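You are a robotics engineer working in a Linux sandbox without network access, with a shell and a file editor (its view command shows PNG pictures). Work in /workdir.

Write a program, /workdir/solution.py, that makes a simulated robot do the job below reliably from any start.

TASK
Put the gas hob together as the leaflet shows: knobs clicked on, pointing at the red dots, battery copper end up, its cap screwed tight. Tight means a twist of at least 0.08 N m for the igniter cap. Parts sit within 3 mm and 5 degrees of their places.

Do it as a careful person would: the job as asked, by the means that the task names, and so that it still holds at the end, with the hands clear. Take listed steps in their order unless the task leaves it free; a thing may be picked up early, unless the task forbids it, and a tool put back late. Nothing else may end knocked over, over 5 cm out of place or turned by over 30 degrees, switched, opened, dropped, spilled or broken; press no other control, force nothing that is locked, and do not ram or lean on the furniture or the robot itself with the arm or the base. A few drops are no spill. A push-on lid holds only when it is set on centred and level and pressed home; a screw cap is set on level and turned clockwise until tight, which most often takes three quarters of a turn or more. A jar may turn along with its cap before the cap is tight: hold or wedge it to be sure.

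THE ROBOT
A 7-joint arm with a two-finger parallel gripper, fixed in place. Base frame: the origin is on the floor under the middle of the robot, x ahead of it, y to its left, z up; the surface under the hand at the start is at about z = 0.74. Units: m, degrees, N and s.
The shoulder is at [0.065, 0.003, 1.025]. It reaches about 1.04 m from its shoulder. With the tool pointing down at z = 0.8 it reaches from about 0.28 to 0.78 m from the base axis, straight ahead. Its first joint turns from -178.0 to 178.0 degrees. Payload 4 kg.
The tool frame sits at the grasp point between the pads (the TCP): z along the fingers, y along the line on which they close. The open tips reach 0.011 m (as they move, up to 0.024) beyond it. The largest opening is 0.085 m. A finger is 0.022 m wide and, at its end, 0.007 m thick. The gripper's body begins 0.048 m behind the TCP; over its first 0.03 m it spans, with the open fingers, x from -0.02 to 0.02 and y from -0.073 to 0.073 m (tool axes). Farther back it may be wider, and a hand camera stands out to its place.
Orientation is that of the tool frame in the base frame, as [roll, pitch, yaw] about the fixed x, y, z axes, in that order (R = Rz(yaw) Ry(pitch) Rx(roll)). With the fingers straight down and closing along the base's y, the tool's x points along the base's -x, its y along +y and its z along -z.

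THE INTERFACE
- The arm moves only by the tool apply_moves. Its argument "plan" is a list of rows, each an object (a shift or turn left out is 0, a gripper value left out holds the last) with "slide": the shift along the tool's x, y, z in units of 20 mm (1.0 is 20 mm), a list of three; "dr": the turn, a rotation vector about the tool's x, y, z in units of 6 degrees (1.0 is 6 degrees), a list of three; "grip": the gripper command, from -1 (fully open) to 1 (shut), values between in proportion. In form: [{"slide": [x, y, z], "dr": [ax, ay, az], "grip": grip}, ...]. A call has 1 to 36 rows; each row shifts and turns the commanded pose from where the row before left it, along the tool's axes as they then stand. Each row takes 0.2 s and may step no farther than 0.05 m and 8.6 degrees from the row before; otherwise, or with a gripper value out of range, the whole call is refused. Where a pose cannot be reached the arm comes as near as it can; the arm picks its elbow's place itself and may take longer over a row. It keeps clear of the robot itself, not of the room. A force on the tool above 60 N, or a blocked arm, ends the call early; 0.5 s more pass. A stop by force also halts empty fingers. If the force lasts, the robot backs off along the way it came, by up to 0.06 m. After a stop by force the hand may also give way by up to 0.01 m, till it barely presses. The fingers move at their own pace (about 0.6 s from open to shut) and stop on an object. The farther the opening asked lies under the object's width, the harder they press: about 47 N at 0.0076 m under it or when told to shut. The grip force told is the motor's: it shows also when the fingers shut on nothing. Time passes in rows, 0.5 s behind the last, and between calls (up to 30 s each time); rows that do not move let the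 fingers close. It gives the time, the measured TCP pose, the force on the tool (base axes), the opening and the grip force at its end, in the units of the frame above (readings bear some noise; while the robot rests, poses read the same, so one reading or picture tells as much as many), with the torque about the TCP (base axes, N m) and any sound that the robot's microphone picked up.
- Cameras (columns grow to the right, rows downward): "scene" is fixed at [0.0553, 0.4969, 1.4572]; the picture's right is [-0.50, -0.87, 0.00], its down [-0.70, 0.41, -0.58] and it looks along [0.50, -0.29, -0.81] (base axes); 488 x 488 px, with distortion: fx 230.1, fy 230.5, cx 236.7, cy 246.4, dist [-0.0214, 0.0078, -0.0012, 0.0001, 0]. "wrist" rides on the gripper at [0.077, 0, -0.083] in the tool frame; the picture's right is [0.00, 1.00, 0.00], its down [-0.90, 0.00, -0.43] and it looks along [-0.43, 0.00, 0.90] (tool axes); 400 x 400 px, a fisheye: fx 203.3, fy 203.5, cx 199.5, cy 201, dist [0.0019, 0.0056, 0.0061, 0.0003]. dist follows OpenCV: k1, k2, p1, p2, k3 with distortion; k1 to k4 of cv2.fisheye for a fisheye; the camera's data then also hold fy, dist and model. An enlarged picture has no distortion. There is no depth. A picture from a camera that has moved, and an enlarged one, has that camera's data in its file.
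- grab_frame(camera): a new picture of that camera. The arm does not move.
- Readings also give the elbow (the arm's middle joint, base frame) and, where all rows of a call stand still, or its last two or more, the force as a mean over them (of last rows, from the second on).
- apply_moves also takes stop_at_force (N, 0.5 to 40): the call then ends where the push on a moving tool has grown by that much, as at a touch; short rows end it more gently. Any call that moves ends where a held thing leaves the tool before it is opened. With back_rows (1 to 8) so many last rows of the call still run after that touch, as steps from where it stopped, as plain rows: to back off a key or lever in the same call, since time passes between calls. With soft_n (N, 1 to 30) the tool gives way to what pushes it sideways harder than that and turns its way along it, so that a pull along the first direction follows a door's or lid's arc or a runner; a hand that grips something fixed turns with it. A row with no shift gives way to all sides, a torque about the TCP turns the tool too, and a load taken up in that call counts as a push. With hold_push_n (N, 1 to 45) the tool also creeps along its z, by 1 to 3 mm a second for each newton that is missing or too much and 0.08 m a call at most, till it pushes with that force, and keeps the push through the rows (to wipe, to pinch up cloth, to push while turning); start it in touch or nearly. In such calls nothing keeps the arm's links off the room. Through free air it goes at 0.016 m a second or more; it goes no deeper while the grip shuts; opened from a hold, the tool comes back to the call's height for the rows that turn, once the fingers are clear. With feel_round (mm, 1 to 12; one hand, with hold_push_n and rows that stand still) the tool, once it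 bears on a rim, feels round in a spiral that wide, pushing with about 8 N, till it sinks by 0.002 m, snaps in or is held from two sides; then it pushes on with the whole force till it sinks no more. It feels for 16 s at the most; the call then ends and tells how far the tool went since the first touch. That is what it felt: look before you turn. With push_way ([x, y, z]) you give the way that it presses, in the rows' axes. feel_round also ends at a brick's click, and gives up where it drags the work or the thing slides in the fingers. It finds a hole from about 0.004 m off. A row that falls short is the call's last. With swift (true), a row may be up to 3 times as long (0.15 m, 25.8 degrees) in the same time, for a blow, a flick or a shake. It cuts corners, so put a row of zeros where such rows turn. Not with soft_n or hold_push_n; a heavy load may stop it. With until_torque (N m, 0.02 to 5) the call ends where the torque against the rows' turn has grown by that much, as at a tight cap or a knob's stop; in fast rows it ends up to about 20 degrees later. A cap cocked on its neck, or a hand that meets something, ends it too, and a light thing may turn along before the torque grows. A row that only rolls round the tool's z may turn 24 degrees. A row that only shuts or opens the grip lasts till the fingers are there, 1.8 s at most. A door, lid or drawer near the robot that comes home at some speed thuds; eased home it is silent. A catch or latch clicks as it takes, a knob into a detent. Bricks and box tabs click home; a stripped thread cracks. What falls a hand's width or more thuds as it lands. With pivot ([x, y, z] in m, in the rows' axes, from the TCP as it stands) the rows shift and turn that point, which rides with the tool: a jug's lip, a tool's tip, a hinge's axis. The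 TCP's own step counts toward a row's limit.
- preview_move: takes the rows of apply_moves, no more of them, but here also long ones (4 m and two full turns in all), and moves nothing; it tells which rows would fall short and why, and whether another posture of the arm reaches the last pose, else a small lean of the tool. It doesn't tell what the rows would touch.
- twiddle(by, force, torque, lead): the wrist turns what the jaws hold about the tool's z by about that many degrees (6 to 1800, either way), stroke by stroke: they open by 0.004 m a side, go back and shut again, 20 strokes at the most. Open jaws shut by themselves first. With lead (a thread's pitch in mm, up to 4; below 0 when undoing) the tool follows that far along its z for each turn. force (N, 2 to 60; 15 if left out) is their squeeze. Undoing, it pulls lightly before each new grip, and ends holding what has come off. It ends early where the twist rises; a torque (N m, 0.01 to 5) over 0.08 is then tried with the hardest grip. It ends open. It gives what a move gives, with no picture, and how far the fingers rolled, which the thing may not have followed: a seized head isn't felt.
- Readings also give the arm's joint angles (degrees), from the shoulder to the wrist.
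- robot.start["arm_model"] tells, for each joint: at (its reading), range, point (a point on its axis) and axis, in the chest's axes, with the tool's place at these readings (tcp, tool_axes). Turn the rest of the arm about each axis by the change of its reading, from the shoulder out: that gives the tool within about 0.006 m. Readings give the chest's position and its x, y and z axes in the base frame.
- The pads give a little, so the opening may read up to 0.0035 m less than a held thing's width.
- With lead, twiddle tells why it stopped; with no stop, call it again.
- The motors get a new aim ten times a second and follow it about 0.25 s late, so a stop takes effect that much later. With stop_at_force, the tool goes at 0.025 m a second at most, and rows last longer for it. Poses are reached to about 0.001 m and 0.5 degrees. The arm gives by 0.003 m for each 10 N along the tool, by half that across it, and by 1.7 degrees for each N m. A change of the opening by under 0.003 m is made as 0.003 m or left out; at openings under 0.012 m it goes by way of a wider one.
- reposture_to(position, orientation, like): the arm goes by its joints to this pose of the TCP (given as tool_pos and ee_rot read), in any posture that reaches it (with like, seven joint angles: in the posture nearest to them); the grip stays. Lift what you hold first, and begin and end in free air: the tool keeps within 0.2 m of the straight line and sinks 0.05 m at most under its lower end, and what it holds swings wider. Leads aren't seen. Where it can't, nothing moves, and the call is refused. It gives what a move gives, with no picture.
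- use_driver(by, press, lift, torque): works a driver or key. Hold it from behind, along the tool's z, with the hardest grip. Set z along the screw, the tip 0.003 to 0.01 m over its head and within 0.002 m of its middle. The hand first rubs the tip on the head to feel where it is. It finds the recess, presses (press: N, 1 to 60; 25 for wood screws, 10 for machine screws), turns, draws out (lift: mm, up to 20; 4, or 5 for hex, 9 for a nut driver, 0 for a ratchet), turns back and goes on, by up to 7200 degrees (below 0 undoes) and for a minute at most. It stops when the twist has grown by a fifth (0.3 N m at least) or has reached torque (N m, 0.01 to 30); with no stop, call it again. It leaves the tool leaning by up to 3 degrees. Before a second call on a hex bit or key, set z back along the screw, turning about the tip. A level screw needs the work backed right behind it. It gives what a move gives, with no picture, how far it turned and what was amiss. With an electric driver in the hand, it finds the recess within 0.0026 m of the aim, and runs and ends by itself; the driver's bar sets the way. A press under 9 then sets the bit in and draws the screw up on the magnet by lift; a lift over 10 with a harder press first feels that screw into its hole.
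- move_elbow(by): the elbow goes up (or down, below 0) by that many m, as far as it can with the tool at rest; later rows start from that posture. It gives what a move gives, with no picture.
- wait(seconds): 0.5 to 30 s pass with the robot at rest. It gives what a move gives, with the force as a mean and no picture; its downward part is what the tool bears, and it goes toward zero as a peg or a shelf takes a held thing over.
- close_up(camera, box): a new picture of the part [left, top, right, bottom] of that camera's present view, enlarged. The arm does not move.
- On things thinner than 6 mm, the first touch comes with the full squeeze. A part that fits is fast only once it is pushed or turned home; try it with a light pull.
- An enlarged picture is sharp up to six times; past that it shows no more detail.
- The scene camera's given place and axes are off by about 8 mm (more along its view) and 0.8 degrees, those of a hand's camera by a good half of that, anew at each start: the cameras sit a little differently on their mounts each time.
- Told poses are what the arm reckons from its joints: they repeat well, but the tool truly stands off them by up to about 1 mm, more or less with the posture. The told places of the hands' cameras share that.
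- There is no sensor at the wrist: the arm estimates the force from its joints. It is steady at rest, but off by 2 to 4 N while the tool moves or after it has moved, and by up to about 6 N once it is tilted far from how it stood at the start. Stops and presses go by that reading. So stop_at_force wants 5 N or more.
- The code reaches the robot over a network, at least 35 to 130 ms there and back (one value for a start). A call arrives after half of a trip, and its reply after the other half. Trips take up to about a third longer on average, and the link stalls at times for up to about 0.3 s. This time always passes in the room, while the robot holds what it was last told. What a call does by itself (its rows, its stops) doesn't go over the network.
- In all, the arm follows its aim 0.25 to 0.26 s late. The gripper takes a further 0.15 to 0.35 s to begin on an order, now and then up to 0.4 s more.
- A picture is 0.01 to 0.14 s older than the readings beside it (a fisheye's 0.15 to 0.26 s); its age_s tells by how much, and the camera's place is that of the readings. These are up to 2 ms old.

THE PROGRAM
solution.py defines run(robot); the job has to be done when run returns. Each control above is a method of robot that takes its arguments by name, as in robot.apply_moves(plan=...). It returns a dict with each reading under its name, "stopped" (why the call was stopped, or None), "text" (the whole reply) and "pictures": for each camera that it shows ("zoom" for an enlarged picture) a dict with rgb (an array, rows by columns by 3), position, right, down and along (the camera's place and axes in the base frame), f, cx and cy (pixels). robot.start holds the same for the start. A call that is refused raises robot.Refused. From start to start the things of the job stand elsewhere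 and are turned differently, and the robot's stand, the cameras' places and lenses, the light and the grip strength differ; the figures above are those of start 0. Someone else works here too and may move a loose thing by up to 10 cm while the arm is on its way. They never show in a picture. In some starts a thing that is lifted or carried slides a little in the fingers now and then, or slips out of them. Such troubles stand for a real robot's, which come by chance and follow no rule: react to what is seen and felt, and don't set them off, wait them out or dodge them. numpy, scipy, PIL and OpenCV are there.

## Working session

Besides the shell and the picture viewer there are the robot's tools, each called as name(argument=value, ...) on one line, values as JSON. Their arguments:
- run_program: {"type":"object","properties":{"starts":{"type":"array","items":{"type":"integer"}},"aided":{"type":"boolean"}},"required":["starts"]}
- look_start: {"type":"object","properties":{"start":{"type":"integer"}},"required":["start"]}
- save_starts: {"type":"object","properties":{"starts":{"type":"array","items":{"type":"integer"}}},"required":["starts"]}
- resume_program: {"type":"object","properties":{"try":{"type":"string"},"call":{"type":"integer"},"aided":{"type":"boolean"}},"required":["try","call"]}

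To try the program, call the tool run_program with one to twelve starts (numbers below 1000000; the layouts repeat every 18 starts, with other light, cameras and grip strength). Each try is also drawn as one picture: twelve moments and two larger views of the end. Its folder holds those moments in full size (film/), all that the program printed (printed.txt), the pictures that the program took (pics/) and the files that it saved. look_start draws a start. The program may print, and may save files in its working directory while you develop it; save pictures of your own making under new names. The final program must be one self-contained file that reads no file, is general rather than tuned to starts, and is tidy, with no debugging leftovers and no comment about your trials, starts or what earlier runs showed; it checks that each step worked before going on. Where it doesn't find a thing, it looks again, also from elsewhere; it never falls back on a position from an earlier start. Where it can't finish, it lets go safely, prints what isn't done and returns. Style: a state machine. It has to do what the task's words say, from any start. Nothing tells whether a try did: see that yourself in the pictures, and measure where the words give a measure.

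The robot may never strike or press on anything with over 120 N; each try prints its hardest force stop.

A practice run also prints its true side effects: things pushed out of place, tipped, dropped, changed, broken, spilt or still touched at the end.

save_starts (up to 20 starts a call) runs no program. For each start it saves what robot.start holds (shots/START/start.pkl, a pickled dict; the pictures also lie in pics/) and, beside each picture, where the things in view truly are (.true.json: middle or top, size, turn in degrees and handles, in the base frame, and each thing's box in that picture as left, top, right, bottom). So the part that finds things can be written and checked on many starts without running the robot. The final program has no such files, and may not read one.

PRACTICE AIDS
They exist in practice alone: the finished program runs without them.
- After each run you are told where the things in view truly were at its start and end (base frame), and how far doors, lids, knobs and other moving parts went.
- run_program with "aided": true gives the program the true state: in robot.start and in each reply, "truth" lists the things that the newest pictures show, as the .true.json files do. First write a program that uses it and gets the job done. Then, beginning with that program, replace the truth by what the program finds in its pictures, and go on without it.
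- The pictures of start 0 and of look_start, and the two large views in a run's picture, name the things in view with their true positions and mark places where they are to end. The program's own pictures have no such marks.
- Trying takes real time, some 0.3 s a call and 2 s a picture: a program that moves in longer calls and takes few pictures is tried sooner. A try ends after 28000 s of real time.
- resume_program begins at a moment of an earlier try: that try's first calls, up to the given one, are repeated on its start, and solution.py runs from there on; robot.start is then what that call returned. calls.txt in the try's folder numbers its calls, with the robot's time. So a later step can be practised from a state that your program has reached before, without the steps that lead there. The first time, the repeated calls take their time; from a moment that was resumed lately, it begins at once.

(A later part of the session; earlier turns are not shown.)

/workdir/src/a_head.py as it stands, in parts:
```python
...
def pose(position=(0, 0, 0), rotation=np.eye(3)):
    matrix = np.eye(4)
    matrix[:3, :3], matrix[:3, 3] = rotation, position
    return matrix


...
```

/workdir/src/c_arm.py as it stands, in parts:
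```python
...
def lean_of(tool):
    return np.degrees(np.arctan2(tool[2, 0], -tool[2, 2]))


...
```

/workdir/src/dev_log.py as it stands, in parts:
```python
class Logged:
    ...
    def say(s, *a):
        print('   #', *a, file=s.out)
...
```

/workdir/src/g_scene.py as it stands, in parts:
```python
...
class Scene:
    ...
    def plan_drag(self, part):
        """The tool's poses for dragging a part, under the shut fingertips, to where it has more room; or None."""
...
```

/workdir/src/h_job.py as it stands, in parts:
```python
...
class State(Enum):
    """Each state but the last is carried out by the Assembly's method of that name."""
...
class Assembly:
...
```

```bash
cd /workdir && cat src/f_plan.py src/g_scene.py
```

```text
# ---------------------------------------------------------------- planning

ROBOT = Placed(Body([disc(75, 740, 1500, 60, 0), block(-200, 165, -200, 200, 0, 900)], spacing=20.0), np.eye(4))
LEAFLET = Body([block(205, 400, -255, 255, -70, 210)], spacing=20.0)
TABLE = Body([block(-270, 530, -700, 700, -470, -70)], spacing=100.0)


@dataclass
class Move:
    """How a part gets from its start pose to its end pose."""
    cost: float
    pinch: Pinch
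    grasp: np.ndarray      # the tool's pose in the part's frame
    start: np.ndarray
    end: np.ndarray
    way: list              # the tool's poses while it carries the part


def clearance(mover, things):
    """The least distance between a thing and the others."""
    points = transform(mover.pose, mover.body.edges)
    least = distance_to(things, points).min()
    theirs = np.concatenate([transform(thing.pose, thing.body.edges) for thing in things])
    theirs = theirs[((theirs > points.min(axis=0)) & (theirs < points.max(axis=0))).all(axis=1)]
    return distance_to([mover], theirs).min(initial=least)


def hand_clearance(tool, opening_mm, things):
    """The room that the hand has at this pose and on its way down to it."""
    hand = hand_body(round(opening_mm))
    return min(clearance(Placed(hand, raised(tool, height)), things) for height in (0, 0.02))


def best_pose(frames, grasp, openings, things, height):
    """Of a part's equally good poses, the one that is easiest for the hand, as (cost, pose)."""
    def twist(frame):
        return (joints_for(frame @ grasp)[6] / 80) ** 2

    best = (np.inf, None)
    frames = [frame for frame in frames
              if within_reach(frame @ grasp) and within_reach(at_height(frame, height) @ grasp)]
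    for frame in sorted(frames, key=twist):
        if twist(frame) >= best[0]:
            break
        room = min(10, *(hand_clearance(frame @ grasp, opening, things) / MM for opening in openings))
        cost = twist(frame) + 12 / (max(room, 0) + 2) - 1
        if room > 0.8 and cost < best[0]:
            best = (cost, frame)
    return best


def free_way(body, grasp, start, end, keep_out, height):
    """The tool's poses for carrying a body in a swing, or else in two straight legs; or None.

    The body's lowest point stays at the height, however it turns.
    """
    def lifted(tool):
        return raised(tool, height - transform(tool @ inverse(grasp), body.edges)[:, 2].min())

    corner = pose((end[0, 3], *start[1:3, 3]), start[:3, :3])
    start, corner, end = (lifted(frame @ grasp) for frame in (start, corner, end))
    for way in (round_the_shoulder(start, end), straight(start, corner) + straight(corner, end)):
        way = [start, *map(lifted, way)]
        if all(within_reach(tool) and clearance(Placed(hand_body(60), tool), keep_out) > 0
               and clearance(Placed(body, tool @ inverse(grasp)), keep_out) > 5 * MM for tool in way):
            return way
    return None


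def plan_move(part, ends, things, keep_out, height, leans=(-50, 50), rest=None):
    """The easiest move of a part to one of the end poses, carried at the height; or None.

    The hand takes it with a lean in that range. In a seat, it stays "rest" over its end pose.
    """
    best, least = None, np.inf
    ways = [(pinch.cost + abs(lean) / 5, pinch, lean)
            for pinch in part.kind.pinches for lean in pinch.leans if leans[0] <= lean <= leans[1]]
    for cost, pinch, lean in sorted(ways, key=lambda way: way[0]):
        if cost >= least:
            break
        grasp, opening = pinch.grasp(lean), pinch.width + pinch.spare
        taking, start = best_pose(part.kind.turns(part.pose), grasp, [opening], [part, *things, *keep_out], height)
        if cost + taking >= least:
            continue
        short = 0 if rest is None else max(rest, pinch.drop) + 1
        setting, end = best_pose(ends, raised(grasp, short * MM), [pinch.width, opening],
                                 [*things, *keep_out], height)
        cost += taking + setting
        way = cost < least and free_way(part.body, grasp, start, end, keep_out, height)
        if way:
            best, least = Move(cost, pinch, grasp, start, end, way), cost
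    return best


# ---------------------------------------------------------------- what is known of the room

SAME_SPOT = 0.03


class Scene:
    """The hob, the parts fitted to it so far, and the loose parts as they were last seen."""

    def __init__(self, hob):
        self.hob = hob
        self.table = Placed(TABLE, hob)
        self.keep_out = [ROBOT, Placed(LEAFLET, hob)]
        self.fitted, self.loose = [], []
        self.lost_at = None                       # where the next step's part has left the hand
        self.suspects, self.examined = [], []     # what may be that part; where it is not

    @property
    def steps_left(self):
        return STEPS[len(self.fitted):]

    def things(self, but=None):
        return [Placed(HOB, self.hob), *self.fitted, *(part for part in self.loose if part is not but)]

    def on_table(self, x, y):
        """The point of the table at these millimetres of the hob's frame."""
        return transform(self.hob, (x * MM, y * MM, TABLE_Z - PLATE_Z))

    def carrying_height(self):
        """The height of a carried part's foot: just over all that stands on the hob."""
        tops = [part.pose[2, 3] + part.body.height for part in self.fitted + self.loose]
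        return max([PLATE_Z + HOB.height, *tops]) + 15 * MM

    def add_fitted(self, part):
        """Notes a finished step. The search goes on while a part of its kind is still missing."""
        self.fitted.append(part)
        needed, known = (sum(entry.kind is part.kind for entry in entries) for entries in (self.steps_left, self.loose))
        if known >= needed:
            self.lost_at, self.suspects, self.examined = None, [], []

    def lose_part(self, frame):
        """Notes that the next step's part may lie in any way, somewhere round this pose."""
        below = upright(*frame[:2, 3], PLATE_Z)
        over_hob = distance_to([Placed(HOB, self.hob)], below[None, :3, 3]) < MM
        self.lost_at = below if over_hob else at_height(below, TABLE_Z)
        self.suspects, self.examined = [], []
        self.suspect(self.lost_at, quality=0.4)

    def suspect(self, frame, quality):
        kind = self.steps_left[0].kind
        listed = self.examined + [part for part in self.suspects if part.quality >= quality]
        if not kind.heavy and all(apart(frame, part.pose) > SAME_SPOT for part in listed):
            self.suspects.append(Part(kind, frame, quality))

    def dismiss(self, part):
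        """Forgets what was taken for such a part at its spot."""
        self.examined.append(part)
        self.loose, self.suspects = (
            [other for other in parts if other.kind.name != part.kind.name or apart(other.pose, part.pose) > SAME_SPOT]
            for parts in (self.loose, self.suspects))

    def likeliest(self, near):
        """The best bet for the next step's part, near a pose; or None."""
        parts = [part for part in self.loose + self.suspects if part.kind.name == self.steps_left[0].kind.name]
        return min(parts, key=lambda part: apart(part.pose, near) - 0.3 * part.quality, default=None)

    def in_doubt(self, part):
        return self.lost_at is not None and part.quality < 0.85 and not part.kind.heavy

    def notice(self, view, middle, half_width):
        """Brings the loose parts up to date with what the view shows round the middle."""
        def gone(part):
            fit = align([view], part, freedom(2, yaw=3), self.things(but=part))
            return fit.shown > 0.75 and fit.support < part.kind.least_support - 0.1

        hob, searching = Placed(HOB, self.hob), self.lost_at is not None
        grounds = [(self.table, upright(*middle[:2], TABLE_Z))] + [(hob, upright(*middle[:2], PLATE_Z))] * searching
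        parts = [part for part in self.loose if not gone(part)]
        for kind, (ground, window) in product(dict.fromkeys(step.kind for step in self.steps_left), grounds):
            if ground is self.table or kind is self.steps_left[0].kind:
                parts += [part for part in recognise(view, kind, window, half_width, [hob])
                          if distance_to([ground], part.pose[None, :3, 3]) < MM]
        self.loose, needed = [], Counter(step.kind.name for step in self.steps_left)
        solid = [part for part in self.fitted if part.kind is not GRATE]
        for part in sorted(parts, key=lambda part: -part.quality):
            # A fallen part may pass for a part of another kind, but then that kind has one too many.
            surplus = searching and not needed[part.kind.name]
            if not surplus and not any(part.overlaps(other) for other in self.loose + solid):
                self.loose.append(part)
                needed[part.kind.name] -= 1
        for ground, window in grounds if searching else ():
            for point in patches(view, window, half_width, ground, self.things() + self.keep_out):
                self.suspect(pose(point), quality=0.8)

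    def plan(self, part, ends, **options):
        lifted = (Placed(part.body, raised(part.pose, height * MM)) for height in range(10, 45, 5))
        if any(clearance(thing, [self.table, *self.loose]) < -MM for thing in lifted):
            return None
        return plan_move(part, ends, [self.table, *self.things()], self.keep_out, self.carrying_height(), **options)

    def plan_fitting(self, part, step):
        most = step.fastening.value
        return self.plan(part, part.kind.turns(step.seat(self.hob)), leans=(-most, most), rest=step.rest)

    def room_round(self, thing):
        """How far a thing on the table is from its edges and from all else, up to 5 cm."""
        deep_down = transform(raised(thing.pose, -0.2), thing.body.edges)
        return min(0.05, -distance_to([self.table], deep_down).max(), clearance(thing, self.things() + self.keep_out))

    def free_spots(self, part):
        """Points of the table with room for the part; first those near it that the arm reaches best."""
        def awkwardness(point):
            return abs(np.linalg.norm(point[:2] - SHOULDER[:2]) - 0.55)

        stand_in = Body([disc(min(part.body.span, 0.1) / MM, 0, 20)], spacing=10.0)
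        grid = product(range(-210, 330, 30), (-1, 1), range(330, 640, 30))
        spots = [spot for spot in (self.on_table(x, side * y) for x, side, y in grid)
                 if awkwardness(spot) < (0.26 if part.kind.heavy else 0.12)
                 and self.room_round(Placed(stand_in, pose(spot))) > 0.039]
        return sorted(spots, key=lambda spot: awkwardness(spot) + 0.1 * apart(pose(spot), part.pose))

    def plan_righting(self, part, spots=None):
        """A move that turns a fallen part up and sets it down on one of the spots, or near by."""
        spots = spots or sorted(self.free_spots(part), key=lambda spot: apart(pose(spot), part.pose))[:12]
        turn = part.kind.righting
        turned = part.body.resting(about("y", turn), (0, 0, part.body.height / 2))
        ends = [upright(*spot, yaw) @ turned for spot in spots for yaw in range(0, 360, 15)]
        return self.plan(part, ends, leans=(turn - 54, 66))

    def plan_setting_down(self, part):
        """A move to another spot, where the part is easier to take; for a fallen one, to turn up."""
        kind = part.kind
        if not self.plan(part, kind.turns(part.pose)):
            return None
        for spot in [spot for spot in self.free_spots(part) if apart(pose(spot), part.pose) > SAME_SPOT][:60]:
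            ends = [upright(*spot, yaw) for yaw in range(0, kind.period or 1, 15)]
            good = np.array([self.room_round(Part(kind, end)) > 0.025 for end in ends])
            if kind.righting:
                easy = np.array([bool(self.plan_righting(Part(kind, end), [spot])) for end in ends])
                good &= easy & np.roll(easy, 1) & np.roll(easy, -1)
            move = self.plan(part, [turned for end in compress(ends, good) for turned in kind.turns(end)])
            if move:
                return move
        return None

    def plan_drag(self, part):
        """The tool's poses for dragging a part, under the shut fingertips, to where it has more room; or None."""
        def room_after(shift):
            return self.room_round(Placed(part.body, pose(shift) @ part.pose))

        points, things = transform(part.pose, part.body.edges), self.things() + self.keep_out
        top = np.r_[points.mean(axis=0)[:2], points[:, 2].max() - 5 * MM]
        tools = [pose(top, attitude(heading, lean)) @ pose((0, 0, -tip_reach(0)))
                 for lean, heading in product((0, 20, -20, 40), range(0, 360, 30))]
        tools = [tool for tool in tools if within_reach(tool) and hand_clearance(tool, 0, things) > 2 * MM]
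        shifts = [shift for shift in np.r_[0.025 * RING, 0.05 * RING]
                  if room_after(shift) > 5 * MM and room_after(shift / 3) > -2 * MM]
        for shift, tool in product(sorted(shifts, key=room_after, reverse=True), tools):
            way = [tool, *straight(tool, pose(shift) @ tool, 0.01)]
            if all(within_reach(tool) and hand_clearance(tool, 0, things) > 2 * MM for tool in way):
                return way
        return None
```

```bash
cd /workdir && cat src/h_job.py; cat src/dev_log.py src/dev_trace.py; cat build.sh; cat tmp/res.py
```

```text
# ---------------------------------------------------------------- the job

class State(Enum):
    """Each state but the last is carried out by the Assembly's method of that name."""
    FIND_HOB = "find_hob"
    CALIBRATE = "calibrate"
    SURVEY = "survey"
    CHOOSE = "choose"
    PLAN = "plan"
    APPROACH = "approach"
    GRIP = "grip"
    CARRY = "carry"
    AIM = "aim"
    SEAT = "seat"
    CLICK = "click"
    SCREW = "screw"
    LET_GO = "let_go"
    CHECK = "check"
    RECOVER = "recover"
    MAKE_ROOM = "make_room"
    DRAG = "drag"
    SEARCH = "search"
    EXAMINE = "examine"
    FINISH = "finish"
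    DONE = "done"


# How often a state may come up for one step before the job is given up.
PATIENCE = {State.FIND_HOB: 3, State.SURVEY: 4, State.CHOOSE: 50, State.GRIP: 14, State.RECOVER: 10,
            State.MAKE_ROOM: 8}
SURVEY_TILES = [(x, side * y) for side in (1, -1)
                for x, y in ((-240, 120), (-150, 370), (-150, 600), (130, 600), (170, 390))]


def viewpoint(point, z=1.08, aside=0.0):
    """A tool pose from which the camera looks down on the point; "aside" turns the view round it."""
    radius, bearing = np.linalg.norm(point[:2] - SHOULDER[:2]), bearing_of(point)
    x, y, _ = SHOULDER + about("z", bearing) @ [np.clip(radius - 0.03, 0.33, 0.6), 0, 0]
    return pose((x, y, z), attitude(bearing + aside, np.interp(radius, [0.3, 0.8], [0, 22])))


class Assembly:
    def __init__(self, robot):
        self.robot = robot
        self.arm = Arm(robot)
        self.eye = Eye(robot, self.arm)
        self.scene = None
        self.visits = Counter()
        self.part = self.move = self.goal = None
        self.fitting = self.holding = self.fast = False

    @property
    def step(self):
        return self.scene.steps_left[0]

    def run(self):
        state = State.FIND_HOB
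        while state is not State.DONE:
            self.visits[state] += 1
            if self.visits[state] > PATIENCE.get(state, np.inf):
                state = State.FINISH
            try:
                state = getattr(self, state.value)()
            except self.robot.Refused:
                state = State.DONE if state is State.FINISH else State.RECOVER

    # ------------------------------------------------------------ looking round

    def look_down_on(self, point, radius, **how):
        tool = viewpoint(point, **how)
        if not self.arm.travel(tool) or abs(self.arm.joints[2]) > 20:
            self.arm.reposture(tool)
        return self.eye.look((point, radius))

    def look_for_parts(self, point, radius, aside=0.0):
        view = self.look_down_on(point, radius, aside=aside)
        self.scene.notice(view, point, 1.4 * radius)

    def find_hob(self):
        for y in (0, 0.25, -0.25):
            middle = np.array([0.5, y, PLATE_Z])
            self.arm.reposture(viewpoint(middle))
            view = self.eye.look((middle, 0.3))
            for guess in candidates(view, HOB, 0.3 * MM, 360, pose(middle), 0.3, 0.3)[:6]:
                fit = align([view], Placed(HOB, guess), freedom(5, 8, 1, 2), reach=6 * MM)
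                if fit.support > 0.6 and fit.shown > 0.6:
                    self.scene = Scene(upright(*fit.pose[:2, 3], PLATE_Z, yaw_of(fit.pose)))
                    return State.CALIBRATE
        return State.FIND_HOB

    def calibrate(self):
        """Measures the hob's place and the camera's mount together, from four sides."""
        hob, views = self.scene.hob, []
        for y, heading, z in ((0, 0, 0.99), (0.12, -80, 0.92), (0.045, 0, 0.9), (-0.15, 80, 0.92)):
            point = transform(hob, (0, y, 0))
            self.arm.travel(pose((*point[:2], z), attitude(bearing_of(point) + heading, 10)))
            views.append(self.eye.look((point, 0.2 if z > 0.95 else 0.15)))
        fit = align(views, Placed(HOB, hob), freedom(5, yaw=1), reach=10 * MM, mount_spread=freedom(6, 10, 1, 1))
        if fit.support < 0.65:
            return State.FIND_HOB
        self.scene = Scene(fit.pose)
        self.eye.mount = self.eye.mount @ fit.mount_change
        return State.SURVEY

    def survey(self):
        """Looks over the whole table, each time from somewhere else."""
        turn = self.visits[State.SURVEY] - 1
        shift, aside = 60 * np.sin(2 * turn), 50 * np.sin(4 * turn)
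        if turn and self.scene.lost_at is None:
            self.scene.lose_part(self.step.seat(self.scene.hob))
        self.scene.examined = []
        for x, y in SURVEY_TILES + [(0, y) for y in (-130, 130) if self.scene.lost_at is not None]:
            self.look_for_parts(self.scene.on_table(x + shift, y + shift), 0.2, aside)
        return State.CHOOSE

    # ------------------------------------------------------------ taking a part

    def choose(self):
        """Takes a fresh look at the part for the next step and at its neighbours."""
        scene = self.scene
        if not scene.steps_left:
            return State.FINISH
        self.part = known = scene.likeliest(self.step.seat(scene.hob) if scene.lost_at is None else scene.lost_at)
        if known is None:
            return State.SURVEY
        if scene.in_doubt(known):
            return State.EXAMINE
        self.look_for_parts(known.pose[:3, 3], 0.13 + 0.6 * known.body.span)
        self.part = scene.likeliest(known.pose)
        if self.part is None or apart(self.part.pose, known.pose) > 0.05 or scene.in_doubt(self.part):
            return State.CHOOSE
        scene.loose.remove(self.part)
        return State.PLAN

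    def plan(self):
        """Plans to fit the part; failing that, to turn it up or to set it down somewhere better."""
        scene, part = self.scene, self.part
        if part.kind.righting:
            self.move = scene.plan_righting(part)
        else:
            self.move = scene.plan_fitting(part, self.step)
        self.fitting = bool(self.move and not part.kind.righting)
        self.move = self.move or scene.plan_setting_down(part)
        return State.APPROACH if self.move else State.MAKE_ROOM

    def approach(self):
        """Brings the open hand over the part and measures the part's place from there."""
        move, kind = self.move, self.part.kind
        self.arm.asked_opening = (move.pinch.width + move.pinch.spare) * MM
        if not self.arm.travel(raised(move.start @ move.grasp, 0.062 - move.pinch.tip_z * MM / 2),
                               move.way[0][2, 3]):
            return State.RECOVER
        view = self.eye.look((move.start[:3, 3] + (0, 0, kind.body.height / 2), min(kind.body.span, 0.1) + 0.025))
        fit = align([view], Part(kind, move.start), freedom(3, yaw=4), self.scene.things())
        if fit.support < kind.least_support - 0.1:
            return State.RECOVER
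        self.part.pose = move.start = fit.pose
        return State.GRIP

    def grip(self):
        tool = self.move.start @ self.move.grasp
        self.arm.lower(tool)
        if not self.arm.is_at(tool, 3 * MM):
            return State.RECOVER
        self.arm.set_opening(0)
        if self.step.fastening is Fastening.SCREW and apart(self.part.pose, self.step.seat(self.scene.hob)) < 0.01:
            self.arm.twiddle(by=-1440, lead=-2, torque=0.5)
            self.arm.set_opening(0)
        if not self.still_holds():
            return State.RECOVER
        self.move.grasp = inverse(self.move.start) @ self.arm.pose
        self.holding, self.fast, self.arm.heard = True, self.step.fastening is Fastening.NONE, ""
        self.visits[State.AIM] = self.visits[State.SEAT] = self.visits[State.CHECK] = 0
        return State.CARRY

    def still_holds(self):
        return "left the tool" not in self.arm.stopped and abs(self.arm.opening / MM - self.move.pinch.width) < 4

    def carry(self):
        step = 0.004 if self.part.kind.heavy else 0.02    # far out, the shoulder has little to spare
        for _ in range(3):
            lifted = self.arm.follow(self.move.way[:1], step, rest=0)
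            if "blocked" not in self.arm.stopped:
                break
        arrived = lifted and self.arm.follow(self.move.way[1:])
        return State.AIM if arrived and self.still_holds() else State.RECOVER

    # ------------------------------------------------------------ fitting it

    def measure_held(self, view):
        """The fit of the held part, which may have slid down or swung between the pads."""
        kind, tool, best = self.part.kind, self.arm.pose, None
        held = tool @ inverse(self.move.grasp)
        closing = np.array([tool[0, 1], tool[1, 1], 0])
        axes = about("z", np.degrees(np.arctan2(-closing[0], closing[1])))
        pivot = transform(tool, (0, 0, tip_reach(self.arm.opening) - 4 * MM))
        spread = np.r_[np.array([2, 1, 3]) * MM, np.radians([1.5, 3, 2 * bool(kind.period)])]
        for swing, slide in product((0, 6, -6, 14, -14, 24, -24), (0, 4, 8)):
            guess = pose(pivot) @ nudged(pose(), np.r_[0, 0, -slide * MM, np.radians(swing) * closing]) @ pose(-pivot)
            fit = align([view], Part(kind, guess @ held), spread, axes=axes)
            best = fit if best is None or fit.support > best.support + 0.02 else best
            if best.support > 0.8 and slide == 8:
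                break
        return best

    def hob_as_seen(self, view, others):
        """The hob's pose by this one picture, which shares the picture's small errors."""
        return align([view], Placed(HOB, self.scene.hob), freedom(1.2, 0.7, yaw=0.2), others, 2.5 * MM).pose

    def aim(self):
        """Measures the part in the fingers and its seat in one picture, and lines the two up."""
        move, body = self.move, self.part.body
        held = self.arm.pose @ inverse(move.grasp)
        view = self.eye.look((transform(held, (0, 0, body.height / 2)), min(body.span, 0.1) + 0.02),
                             (at_height(move.end, max(move.end[2, 3], PLATE_Z))[:3, 3], min(body.span, 0.1) + 0.035))
        fit = self.measure_held(view)
        if fit.support < 0.45 or self.visits[State.AIM] > 8:
            return State.RECOVER
        move.grasp = inverse(fit.pose) @ self.arm.pose
        self.goal = move.end
        if self.fitting:
            hob = self.hob_as_seen(view, [Placed(body, fit.pose), *self.scene.fitted])
            self.goal = hob @ inverse(self.scene.hob) @ move.end
        over = at_height(self.goal, fit.pose[2, 3]) @ move.grasp
        if self.arm.is_at(over, 3 * MM):
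            return State.SEAT
        return State.AIM if self.arm.follow([over], step=0.015) else State.RECOVER

    def height_left(self):
        """How far the held part still is over its place (millimetres)."""
        return ((self.arm.pose @ inverse(self.move.grasp))[2, 3] - self.goal[2, 3]) / MM

    def on_the_rim(self):
        return self.height_left() > (self.step.entry + max(self.step.rest, self.move.pinch.drop)) / 2

    def seat(self):
        """Lowers the part until it rests, and feels for the seat if it stops on the rim."""
        self.arm.lower(raised(self.goal, -4 * MM) @ self.move.grasp)
        if not self.still_holds():
            return State.RECOVER
        if not self.fitting:
            return State.LET_GO
        if self.on_the_rim():
            self.arm.press(10, feel_round=3)
        if self.on_the_rim():
            self.arm.rise(self.move.way[-1][2, 3] - self.arm.aim[2, 3])
            return State.AIM if self.still_holds() and self.visits[State.SEAT] < 3 else State.RECOVER
        return {Fastening.CLICK: State.CLICK, Fastening.SCREW: State.SCREW}.get(self.step.fastening, State.LET_GO)

    def click(self):
        """Presses the knob home. Where no snap is heard, a light pull tells whether it is fast."""
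        for force in (25, 38, 45):
            if "snap" not in self.arm.heard:
                self.arm.press(force)
        self.arm.press(2)
        self.fast = ("snap" in self.arm.heard
                     or not self.arm.follow([raised(self.arm.aim, 0.02)], MM, 0, stop_at_force=6))
        return State.LET_GO if self.fast else State.AIM

    def screw(self):
        """Turns the cap until the twist rises, and once more to be sure of it."""
        stops = 0
        for _ in range(7):
            self.arm.twiddle(by=360, force=20, torque=0.15, lead=2)
            stops = stops + 1 if "twist" in self.arm.stopped else 0
            if stops == 2:
                break
        self.fast = stops == 2
        return State.LET_GO

    def let_go(self):
        self.arm.set_opening((self.move.pinch.width + self.move.pinch.spare) * MM)
        self.holding = False
        self.arm.rise(0.05)
        return State.CHECK if self.fitting else State.SEARCH

    def check(self):
        """Looks whether the part sits in its place; in doubt, once more from another side."""
        kind, place = self.part.kind, self.move.end
        again = self.visits[State.CHECK] > 1
        middle = at_height(place, PLATE_Z + 0.02)[:3, 3]
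        if again:
            self.arm.travel(viewpoint(middle, z=PLATE_Z + 0.1, aside=50))
        view = self.eye.look((middle, min(kind.body.span, 0.1) + 0.035))
        hob = self.hob_as_seen(view, [Part(kind, place), *self.scene.fitted])
        seen_place = hob @ inverse(self.scene.hob) @ place
        fit = max((align([view], Part(kind, raised(seen_place, height * MM)), freedom(1.5, 2, 2, 3),
                         self.scene.things()) for height in np.arange(0, self.step.entry + 2, 4)),
                  key=lambda fit: fit.support)
        found = fit.support > kind.least_support - 0.05
        off = np.linalg.norm(transform(fit.pose - seen_place, kind.body.edges), axis=1).max()
        if found and self.fast and off < 2.8 * MM and np.linalg.norm(turn_between(seen_place, fit.pose)) < 4:
            self.scene.add_fitted(Part(kind, place))
            self.visits.clear()
            return State.CHOOSE
        if not again:
            return State.CHECK
        self.part = Part(kind, fit.pose)
        return State.PLAN if found else State.SEARCH

    # ------------------------------------------------------------ mishaps and the end

    def put_back(self):
        """Takes whatever the fingers hold back to where it was, and draws the open hand up."""
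        move = self.move
        if self.holding and self.still_holds():
            nearest = np.argmin([apart(tool, self.arm.pose) for tool in move.way])
            self.arm.follow([at_height(self.arm.aim, move.way[nearest][2, 3]), *move.way[nearest::-1]])
            self.arm.lower(raised(move.start, -4 * MM) @ move.grasp)
        if move:
            self.arm.set_opening((move.pinch.width + move.pinch.spare) * MM)
        self.holding = False
        self.arm.rise(max(PLATE_Z + 0.1 - self.arm.aim[2, 3], 0))

    def recover(self):
        """Frees the hand. A part that has slipped out over its seat may well sit in it."""
        was_fitting = self.holding and self.fitting
        self.put_back()
        if was_fitting and apart(self.arm.pose @ inverse(self.move.grasp), self.move.end) < 0.02:
            return State.CHECK
        return State.SEARCH if self.scene else State.FIND_HOB

    def make_room(self):
        """Sets aside a loose neighbour of a part that can't be taken."""
        scene, stuck = self.scene, self.part
        gaps = {other: clearance(stuck, [other]) for other in scene.loose}
        scene.loose.append(stuck)
        for neighbour in sorted((other for other in gaps if gaps[other] < 0.025), key=gaps.get):
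            scene.loose.remove(neighbour)
            self.move = scene.plan_setting_down(neighbour)
            if self.move:
                self.part = neighbour
                return State.APPROACH
            scene.loose.append(neighbour)
        scene.loose.remove(stuck)
        return State.DRAG

    def drag(self):
        """Draws a part that can't be taken into the open, with a light press on its top."""
        way = self.scene.plan_drag(self.part)
        if way is None:
            return State.CHOOSE
        self.arm.set_opening(0)
        if self.arm.travel(raised(way[0], 0.04), PLATE_Z + 0.12):
            self.arm.lower(way[0])
            self.arm.press(6)
            self.arm.press(6, way=[at_height(tool, self.arm.aim[2, 3]) for tool in way])
            self.arm.rise(0.08)
        self.arm.set_opening(WIDE_OPEN)
        return State.RECOVER

    def search(self):
        """Looks for a part that has left the hand, round the spot where it did; each time from another side."""
        self.scene.lose_part(self.arm.pose)
        self.look_for_parts(self.scene.lost_at[:3, 3], 0.19, 40 * np.sin(2 * self.visits[State.SEARCH] - 2))
        return State.CHOOSE

    def examine(self):
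        """Looks closely, from two sides, whether something is the lost part, and how it lies."""
        scene, kind, spot = self.scene, self.step.kind, self.part.pose[:3, 3]
        scene.dismiss(self.part)
        views = [self.look_down_on(spot + (0, 0, 0.015), kind.body.span + 0.045, z=spot[2] + 0.23, aside=aside)
                 for aside in (-60, 60)]
        self.part = recognise_in_any_pose(views, kind, spot, [scene.table, *scene.things()])
        if self.part is None:
            return State.CHOOSE
        scene.dismiss(self.part)
        return State.PLAN

    def finish(self):
        self.put_back()
        self.arm.travel(viewpoint(np.array([0.45, 0, PLATE_Z])))
        left = self.scene.steps_left if self.scene else STEPS
        print("Not done: " + ", ".join(step.kind.name for step in left) if left else "The hob is put together.")
        return State.DONE


def run(robot):
    Assembly(robot).run()


class Logged:
    """dev: logs every call"""
    SKIP = ('time_s','tool_pos','ee_rot','ft_force','moment','gripper_width','grasp_force','joint angles','stopped','text','elbow','chest position','chest axes','truth','pictures','mean force',"joints allow a turn about the tool's z of")
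    def __init__(s, robot):
        s._r = robot; s.start = robot.start; s.Refused = robot.Refused; s.out = open('log.txt', 'w', buffering=1); s.n = 0; s.truth = robot.start.get('truth'); s.views = open('views.jsonl', 'w', buffering=1); s.last = robot.start; s.tag = ''
    def say(s, *a):
        print('   #', *a, file=s.out)
    def __getattr__(s, name):
        def call(**k):
            s.n += 1
            try:
                r = getattr(s._r, name)(**k)
            except s._r.Refused as e:
                print(s.n, name, 'REFUSED', e, file=s.out); raise
            if 'truth' in r: s.truth = r['truth']
            a = {x: (len(v) if x == 'plan' else v) for x, v in k.items() if x not in ('camera', 'like', 'position', 'orientation')}
            if name == 'close_up':
                import json; print(json.dumps([s.n, s.tag, s.last['tool_pos'], s.last['ee_rot'], s.last['gripper_width']]), file=s.views)
            if 'tool_pos' in r:
                s.last = r
                print(s.n, name[:5], ' '.join(f'{x}={v}' for x, v in a.items()), f"t{r['time_s']}", np.round(np.array(r['tool_pos']) * 1000, 1).tolist(), r['ee_rot'], 'F', r['ft_force'], 'M', r['moment'], 'w', round(r['gripper_width'] * 1000, 1), 'g', r['grasp_force'],
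                      'q', np.round(r['joint angles']).astype(int).tolist(), (r['stopped'] or '')[:60], [(x[:20], str(v)[:110]) for x, v in r.items() if x not in s.SKIP and not x.startswith('stopped in')] or '', file=s.out)
            else:
                print(s.n, name, a, file=s.out)
            return r
        return call
np.set_printoptions(precision=4, suppress=True, linewidth=170)


_align = align
def align(views, thing, spread, others=(), *a, **k):
    f = _align(views, thing, spread, others, *a, **k)
    import sys
    caller = sys._getframe(1).f_code.co_name
    if caller in ('approach', 'hob_as_seen', 'check', 'calibrate', 'find_hob'):
        d = inverse(thing.pose) @ f.pose
        _LOG.say(caller, 'fit s%.2f v%.2f' % (f.support, f.shown), 'd', np.round((f.pose - thing.pose)[:3, 3] * 1000, 1).tolist(), 'r', np.round(turn_between(np.eye(4), d), 1).tolist())
    return f

def _wrap(name):
    inner = getattr(Assembly, name)
    def outer(self, *a, **k):
        import time
        t = time.process_time()
        if name.upper() in State.__members__: _LOG.tag = name
        r = inner(self, *a, **k)
        if name == 'measure_held':
            d = self.move.grasp @ inverse(self.arm.pose) @ r.pose
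            _LOG.say('held s%.2f v%.2f' % (r.support, r.shown), 'd', np.round(d[:3, 3] * 1000, 1).tolist(), 'r', np.round(turn_between(np.eye(4), d), 1).tolist())
            return r
        x = ''
        if name == 'plan' and self.move:
            m = self.move; x = '==== %s at %s fitting %s pinch w%s yaw%s lean %d cost %.1f' % (self.part.kind.name + ('/%d' % self.part.kind.righting if self.part.kind.righting else ''), np.round(self.part.pose[:3, 3], 3).tolist(), self.fitting, m.pinch.width, m.pinch.yaw, round(np.degrees(np.arctan2(m.grasp[2, 0], -m.grasp[2, 2]))), m.cost)
        if name in ('seat', 'click', 'screw'): x = 'height left %.1f' % self.height_left()
        if name in ('survey', 'search'): x = [(p.kind.name, p.kind.righting, *np.round(p.pose[:3, 3], 3).tolist(), round(float(p.quality), 2)) for p in self.scene.loose if name == 'survey' or p.kind.name == self.step.kind.name], 'SUS', [np.round(p.pose[:3, 3], 3).tolist() for p in self.scene.suspects]
        if name == 'examine': p = self.part; x = p and (p.kind.name, round(p.kind.righting), round(tilt_of(p.body.frame)) if p.kind.righting else round(tilt_of(p.pose)), *np.round(p.pose[:3, 3], 3).tolist(), round(float(p.quality), 2))
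        if name == 'calibrate': np.savez('cal.npz', hob=self.scene.hob, mount=self.eye.mount)
        _LOG.say(name, '->', r.name, '%.1fs' % (time.process_time() - t), x)
        return r
    setattr(Assembly, name, outer)
for _n in [s.name.lower() for s in State if s is not State.DONE] + ['measure_held']: _wrap(_n)

def run(robot):
    global _LOG
    _LOG = Logged(robot)
    Assembly(_LOG).run()
#!/bin/sh
# usage: build.sh [final]
cd /workdir
if [ "$1" = final ]; then cat src/[a-z]_*.py > solution.py; else cat src/[a-z]_*.py src/dev_log.py src/dev_trace.py $1 > solution.py; fi
python -c "import ast;ast.parse(open('solution.py').read())" && wc -l solution.py
# usage: res.py RUN(027_10) nfitted STATE [stop_after_n_fitted] [extra code] -> builds solution.py that resumes
import sys,glob,re,ast,os,numpy as np
run=glob.glob('/workdir/runs/'+sys.argv[1].replace('_','_start'))[0]; c=np.load(run+'/cal.npz'); n=int(sys.argv[2]); stop=int(sys.argv[4]) if len(sys.argv)>4 else 99
line=[l for l in open(run+'/log.txt') if 'survey -> ' in l][0]
loose=re.findall(r"\('([a-z ]+)', [\d.]+, ([-\d.]+), ([-\d.]+), ([-\d.]+), ([\d.]+)\)",line)
open('/workdir/tmp/res_gen.py','w').write(f'''
def run(robot):
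    global _LOG
    _LOG = r = Logged(robot)
    a = Assembly.__new__(Assembly); a.robot = r; a.arm = Arm(r); a.arm.asked_opening = a.arm.opening
    a.eye = Eye.__new__(Eye); a.eye.robot, a.eye.arm = r, a.arm
    a.eye.lens = dict(f=203.3, cx=199.5, cy=201, rgb=np.zeros((400, 1))); a.eye.mount = np.array({c['mount'].tolist()}); hob = np.array({c['hob'].tolist()})
    np.savez('cal.npz', hob=hob, mount=a.eye.mount)
    a.scene = sc = Scene(hob); a.visits = Counter(); a.part = a.move = a.goal = None; a.fitting = a.holding = a.fast = False
    for s in STEPS[:{n}]: sc.add_fitted(Part(s.kind, s.seat(hob)))
    here = a.arm.pose
    a.arm.set_opening(0.085); a.arm.rise(max(0.95 - here[2, 3], 0))
    for x, y in SURVEY_TILES: a.look_for_parts(sc.on_table(x, y), 0.2)
    a.arm.travel(at_height(here, 0.95))
    {sys.argv[5] if len(sys.argv)>5 else 'pass'}
    state = State.{sys.argv[3]}
    while state is not State.DONE:
        a.visits[state] += 1
        if a.visits[state] > PATIENCE.get(state, np.inf) or len(sc.fitted) >= {stop}: state = State.FINISH
        state = getattr(a, state.value)()
''')
os.system('/workdir/build.sh tmp/res_gen.py')
```

```bash
cd /workdir && grep -n "survey -> " -B3 runs/031_start14/log.txt | cut -c1-700 | head -12; ls runs | tail -20; cat tmp/drops.py
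```

```text
35-30 close_up {'box': [117, 35, 281, 199]}
36-31 apply plan=7 t73.9 [593.7, -274.8, 1079.8] [179.7, -19.4, -27.1] F [-0.6, -1.5, -1.8] M [0.33, -0.29, 0.21] w 85.1 g 0.1 q [-28, 26, -2, 70, 1, 65, -1]  
37-32 close_up {'box': [113, 56, 284, 227]}
38:   # survey -> CHOOSE 26.0s ([('igniter cap', 0, 0.728, -0.549, 0.74, 0.97), ('grate', 0, 0.666, -0.337, 0.74, 0.97), ('grate', 0, 0.741, 0.46, 0.74, 0.96), ('battery', 0, 0.548, -0.489, 0.74, 0.94), ('medium crown', 0, 0.438, 0.409, 0.74, 0.92), ('trivet', 0, 0.423, -0.548, 0.74, 0.87), ('small cap', 0, 0.338, -0.205, 0.74, 0.85), ('knob', 0, 0.328, 0.58, 0.74, 0.84), ('small crown', 0, 0.336, 0.214, 0.74, 0.83), ('medium cap', 0, 0.336, -0.335, 0.74, 0.81), ('knob', 0, 0.444, 0.611, 0.74, 0.8), ('large crown', 0, 0.361, 0.668, 0.74, 0.8), ('knob', 0, 0.512, 0.385, 0.74, 0.8), ('medium crown', 0, 0.353, 0.421, 0.74, 0.8), ('medium cap', 0, 0.413, -0.292, 0.74, 0.78), ('knob', 0, 0.599, 0
026_start1
027_start10
027_start11
027_start12
027_start13
027_start6
027_start8
028_start10
029_start6
030_start8
031_start10
031_start13
031_start14
031_start15
031_start16
031_start17
032_start1
032_start4
032_start7
033_start4


# dev test: let each part fall once, from a tilted hand, early on its way
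DROPS = set(range(14)) | {16}
SHARE = 0.45
_carry = Assembly.carry
def carry(self):
    n = len(self.scene.fitted)
    if n in DROPS and self.fitting:
        DROPS.remove(n)
        rng = np.random.default_rng(int(abs(self.scene.hob[0, 3]) * 1e6) + n)
        way = self.move.way; k = int(rng.uniform(-0.3, SHARE) * len(way))
        if k <= 0:
            self.arm.follow([between(self.arm.aim, way[0], rng.uniform(0.5, 1))], 0.02)
        else:
            self.arm.follow(way[:1], 0.02); self.arm.follow(way[1:k + 1]); self.arm.rise(0.012)
        level = self.arm.aim
        self.arm.follow([level @ pose(rotation=about('y', rng.uniform(-30, 30)) @ about('x', rng.uniform(-15, 15)))])
        self.arm.set_opening((self.move.pinch.width + self.move.pinch.spare) * MM)
        self.arm.follow([level]); _LOG.say('DROPPED', self.step.kind.name, np.round(level[:3, 3], 3).tolist())
        return State.RECOVER
    return _carry(self)
Assembly.carry = carry
```

```bash
cd /workdir && cat > tmp/dragtest.py <<'EOF'
_plan = Assembly.plan
_SEEN = set()
def plan(self):
    k = (len(self.scene.fitted))
    if k in (0, 3, 4, 7, 10) and k not in _SEEN:
        _SEEN.add(k); self.move = None
        way = self.scene.plan_drag(self.part)
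        _LOG.say('DRAGTEST', self.part.kind.name, np.round(self.part.pose[:3, 3], 3).tolist(), way and (np.round(way[0][:3, 3], 3).tolist(), np.round(way[-1][:3, 3], 3).tolist(), round(lean_of(way[0]))))
        return State.DRAG
    return _plan(self)
Assembly.plan = plan
EOF
./build.sh tmp/dragtest.py
```

```text
1637 solution.py
```

run_program(starts=[18])

```text
start 18: the program ran to its end; ended at 1220 s after 431 calls; force stops 0; side effects: none; picture: runs/034_start18/film.png
truly, at the start (base frame, m): large burner crown middle [0.282, 0.378, 0.749], turned 8.0 degrees; large burner cap middle [0.407, -0.358, 0.747], turned -2.0 degrees; medium burner crown middle [0.375, 0.481, 0.749], turned 31.0 degrees; medium burner cap middle [0.371, -0.261, 0.747], turned 2.0 degrees; small burner crown middle [0.281, 0.263, 0.749], turned -128.0 degrees; small burner cap middle [0.287, -0.296, 0.747], turned -7.0 degrees; medium burner crown middle [0.388, 0.379, 0.749], turned -96.0 degrees; medium burner cap middle [0.327, -0.368, 0.747], turned -99.0 degrees; pan grate middle [0.611, 0.427, 0.761], turned -92.0 degrees; pan grate middle [0.611, -0.332, 0.761], turned -87.0 degrees; coffee pot trivet middle [0.484, -0.545, 0.746], turned -70.0 degrees; igniter battery middle [0.39, -0.442, 0.765], turned 93.0 degrees; hob knob middle [0.275, 0.599, 0.751], turned -63.0 degrees; hob knob middle [0.354, 0.626, 0.751], turned -180.0 degrees; hob knob middle [0.537, 0.69, 0.751], turned -9.0 degrees; hob knob middle [0.599, 0.582, 0.751], turned 147.0 degrees
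truly, at the end (base frame, m): large burner crown middle [0.428, 0.195, 0.821], turned -35.0 degrees; large burner cap middle [0.428, 0.195, 0.832], turned 18.0 degrees; medium burner cap middle [0.573, 0.195, 0.832], turned 77.0 degrees; small burner crown middle [0.427, -0.005, 0.821], turned -145.0 degrees; small burner cap middle [0.427, -0.005, 0.832], turned 37.0 degrees; medium burner crown middle [0.573, 0.195, 0.821], turned -127.0 degrees; medium burner cap middle [0.574, -0.005, 0.832], turned -39.0 degrees; pan grate middle [0.5, 0.195, 0.831], turned -90.0 degrees; pan grate middle [0.501, -0.005, 0.831], turned -90.0 degrees; coffee pot trivet middle [0.428, -0.005, 0.85], turned -31.0 degrees; hob knob middle [0.5, -0.155, 0.824], turned -90.0 degrees; hob knob middle [0.439, -0.155, 0.824], turned -89.0 degrees; hob knob middle [0.378, -0.155, 0.824], turned -90.0 degrees; hob knob middle [0.561, -0.155, 0.824], turned -90.0 degrees; igniter cap middle [0.622, -0.155, 0.828], turned 24.0 degrees; table gas hob middle [0.511, 0.053, 0.783], turned -90.0 degrees
The hob is put together.
```

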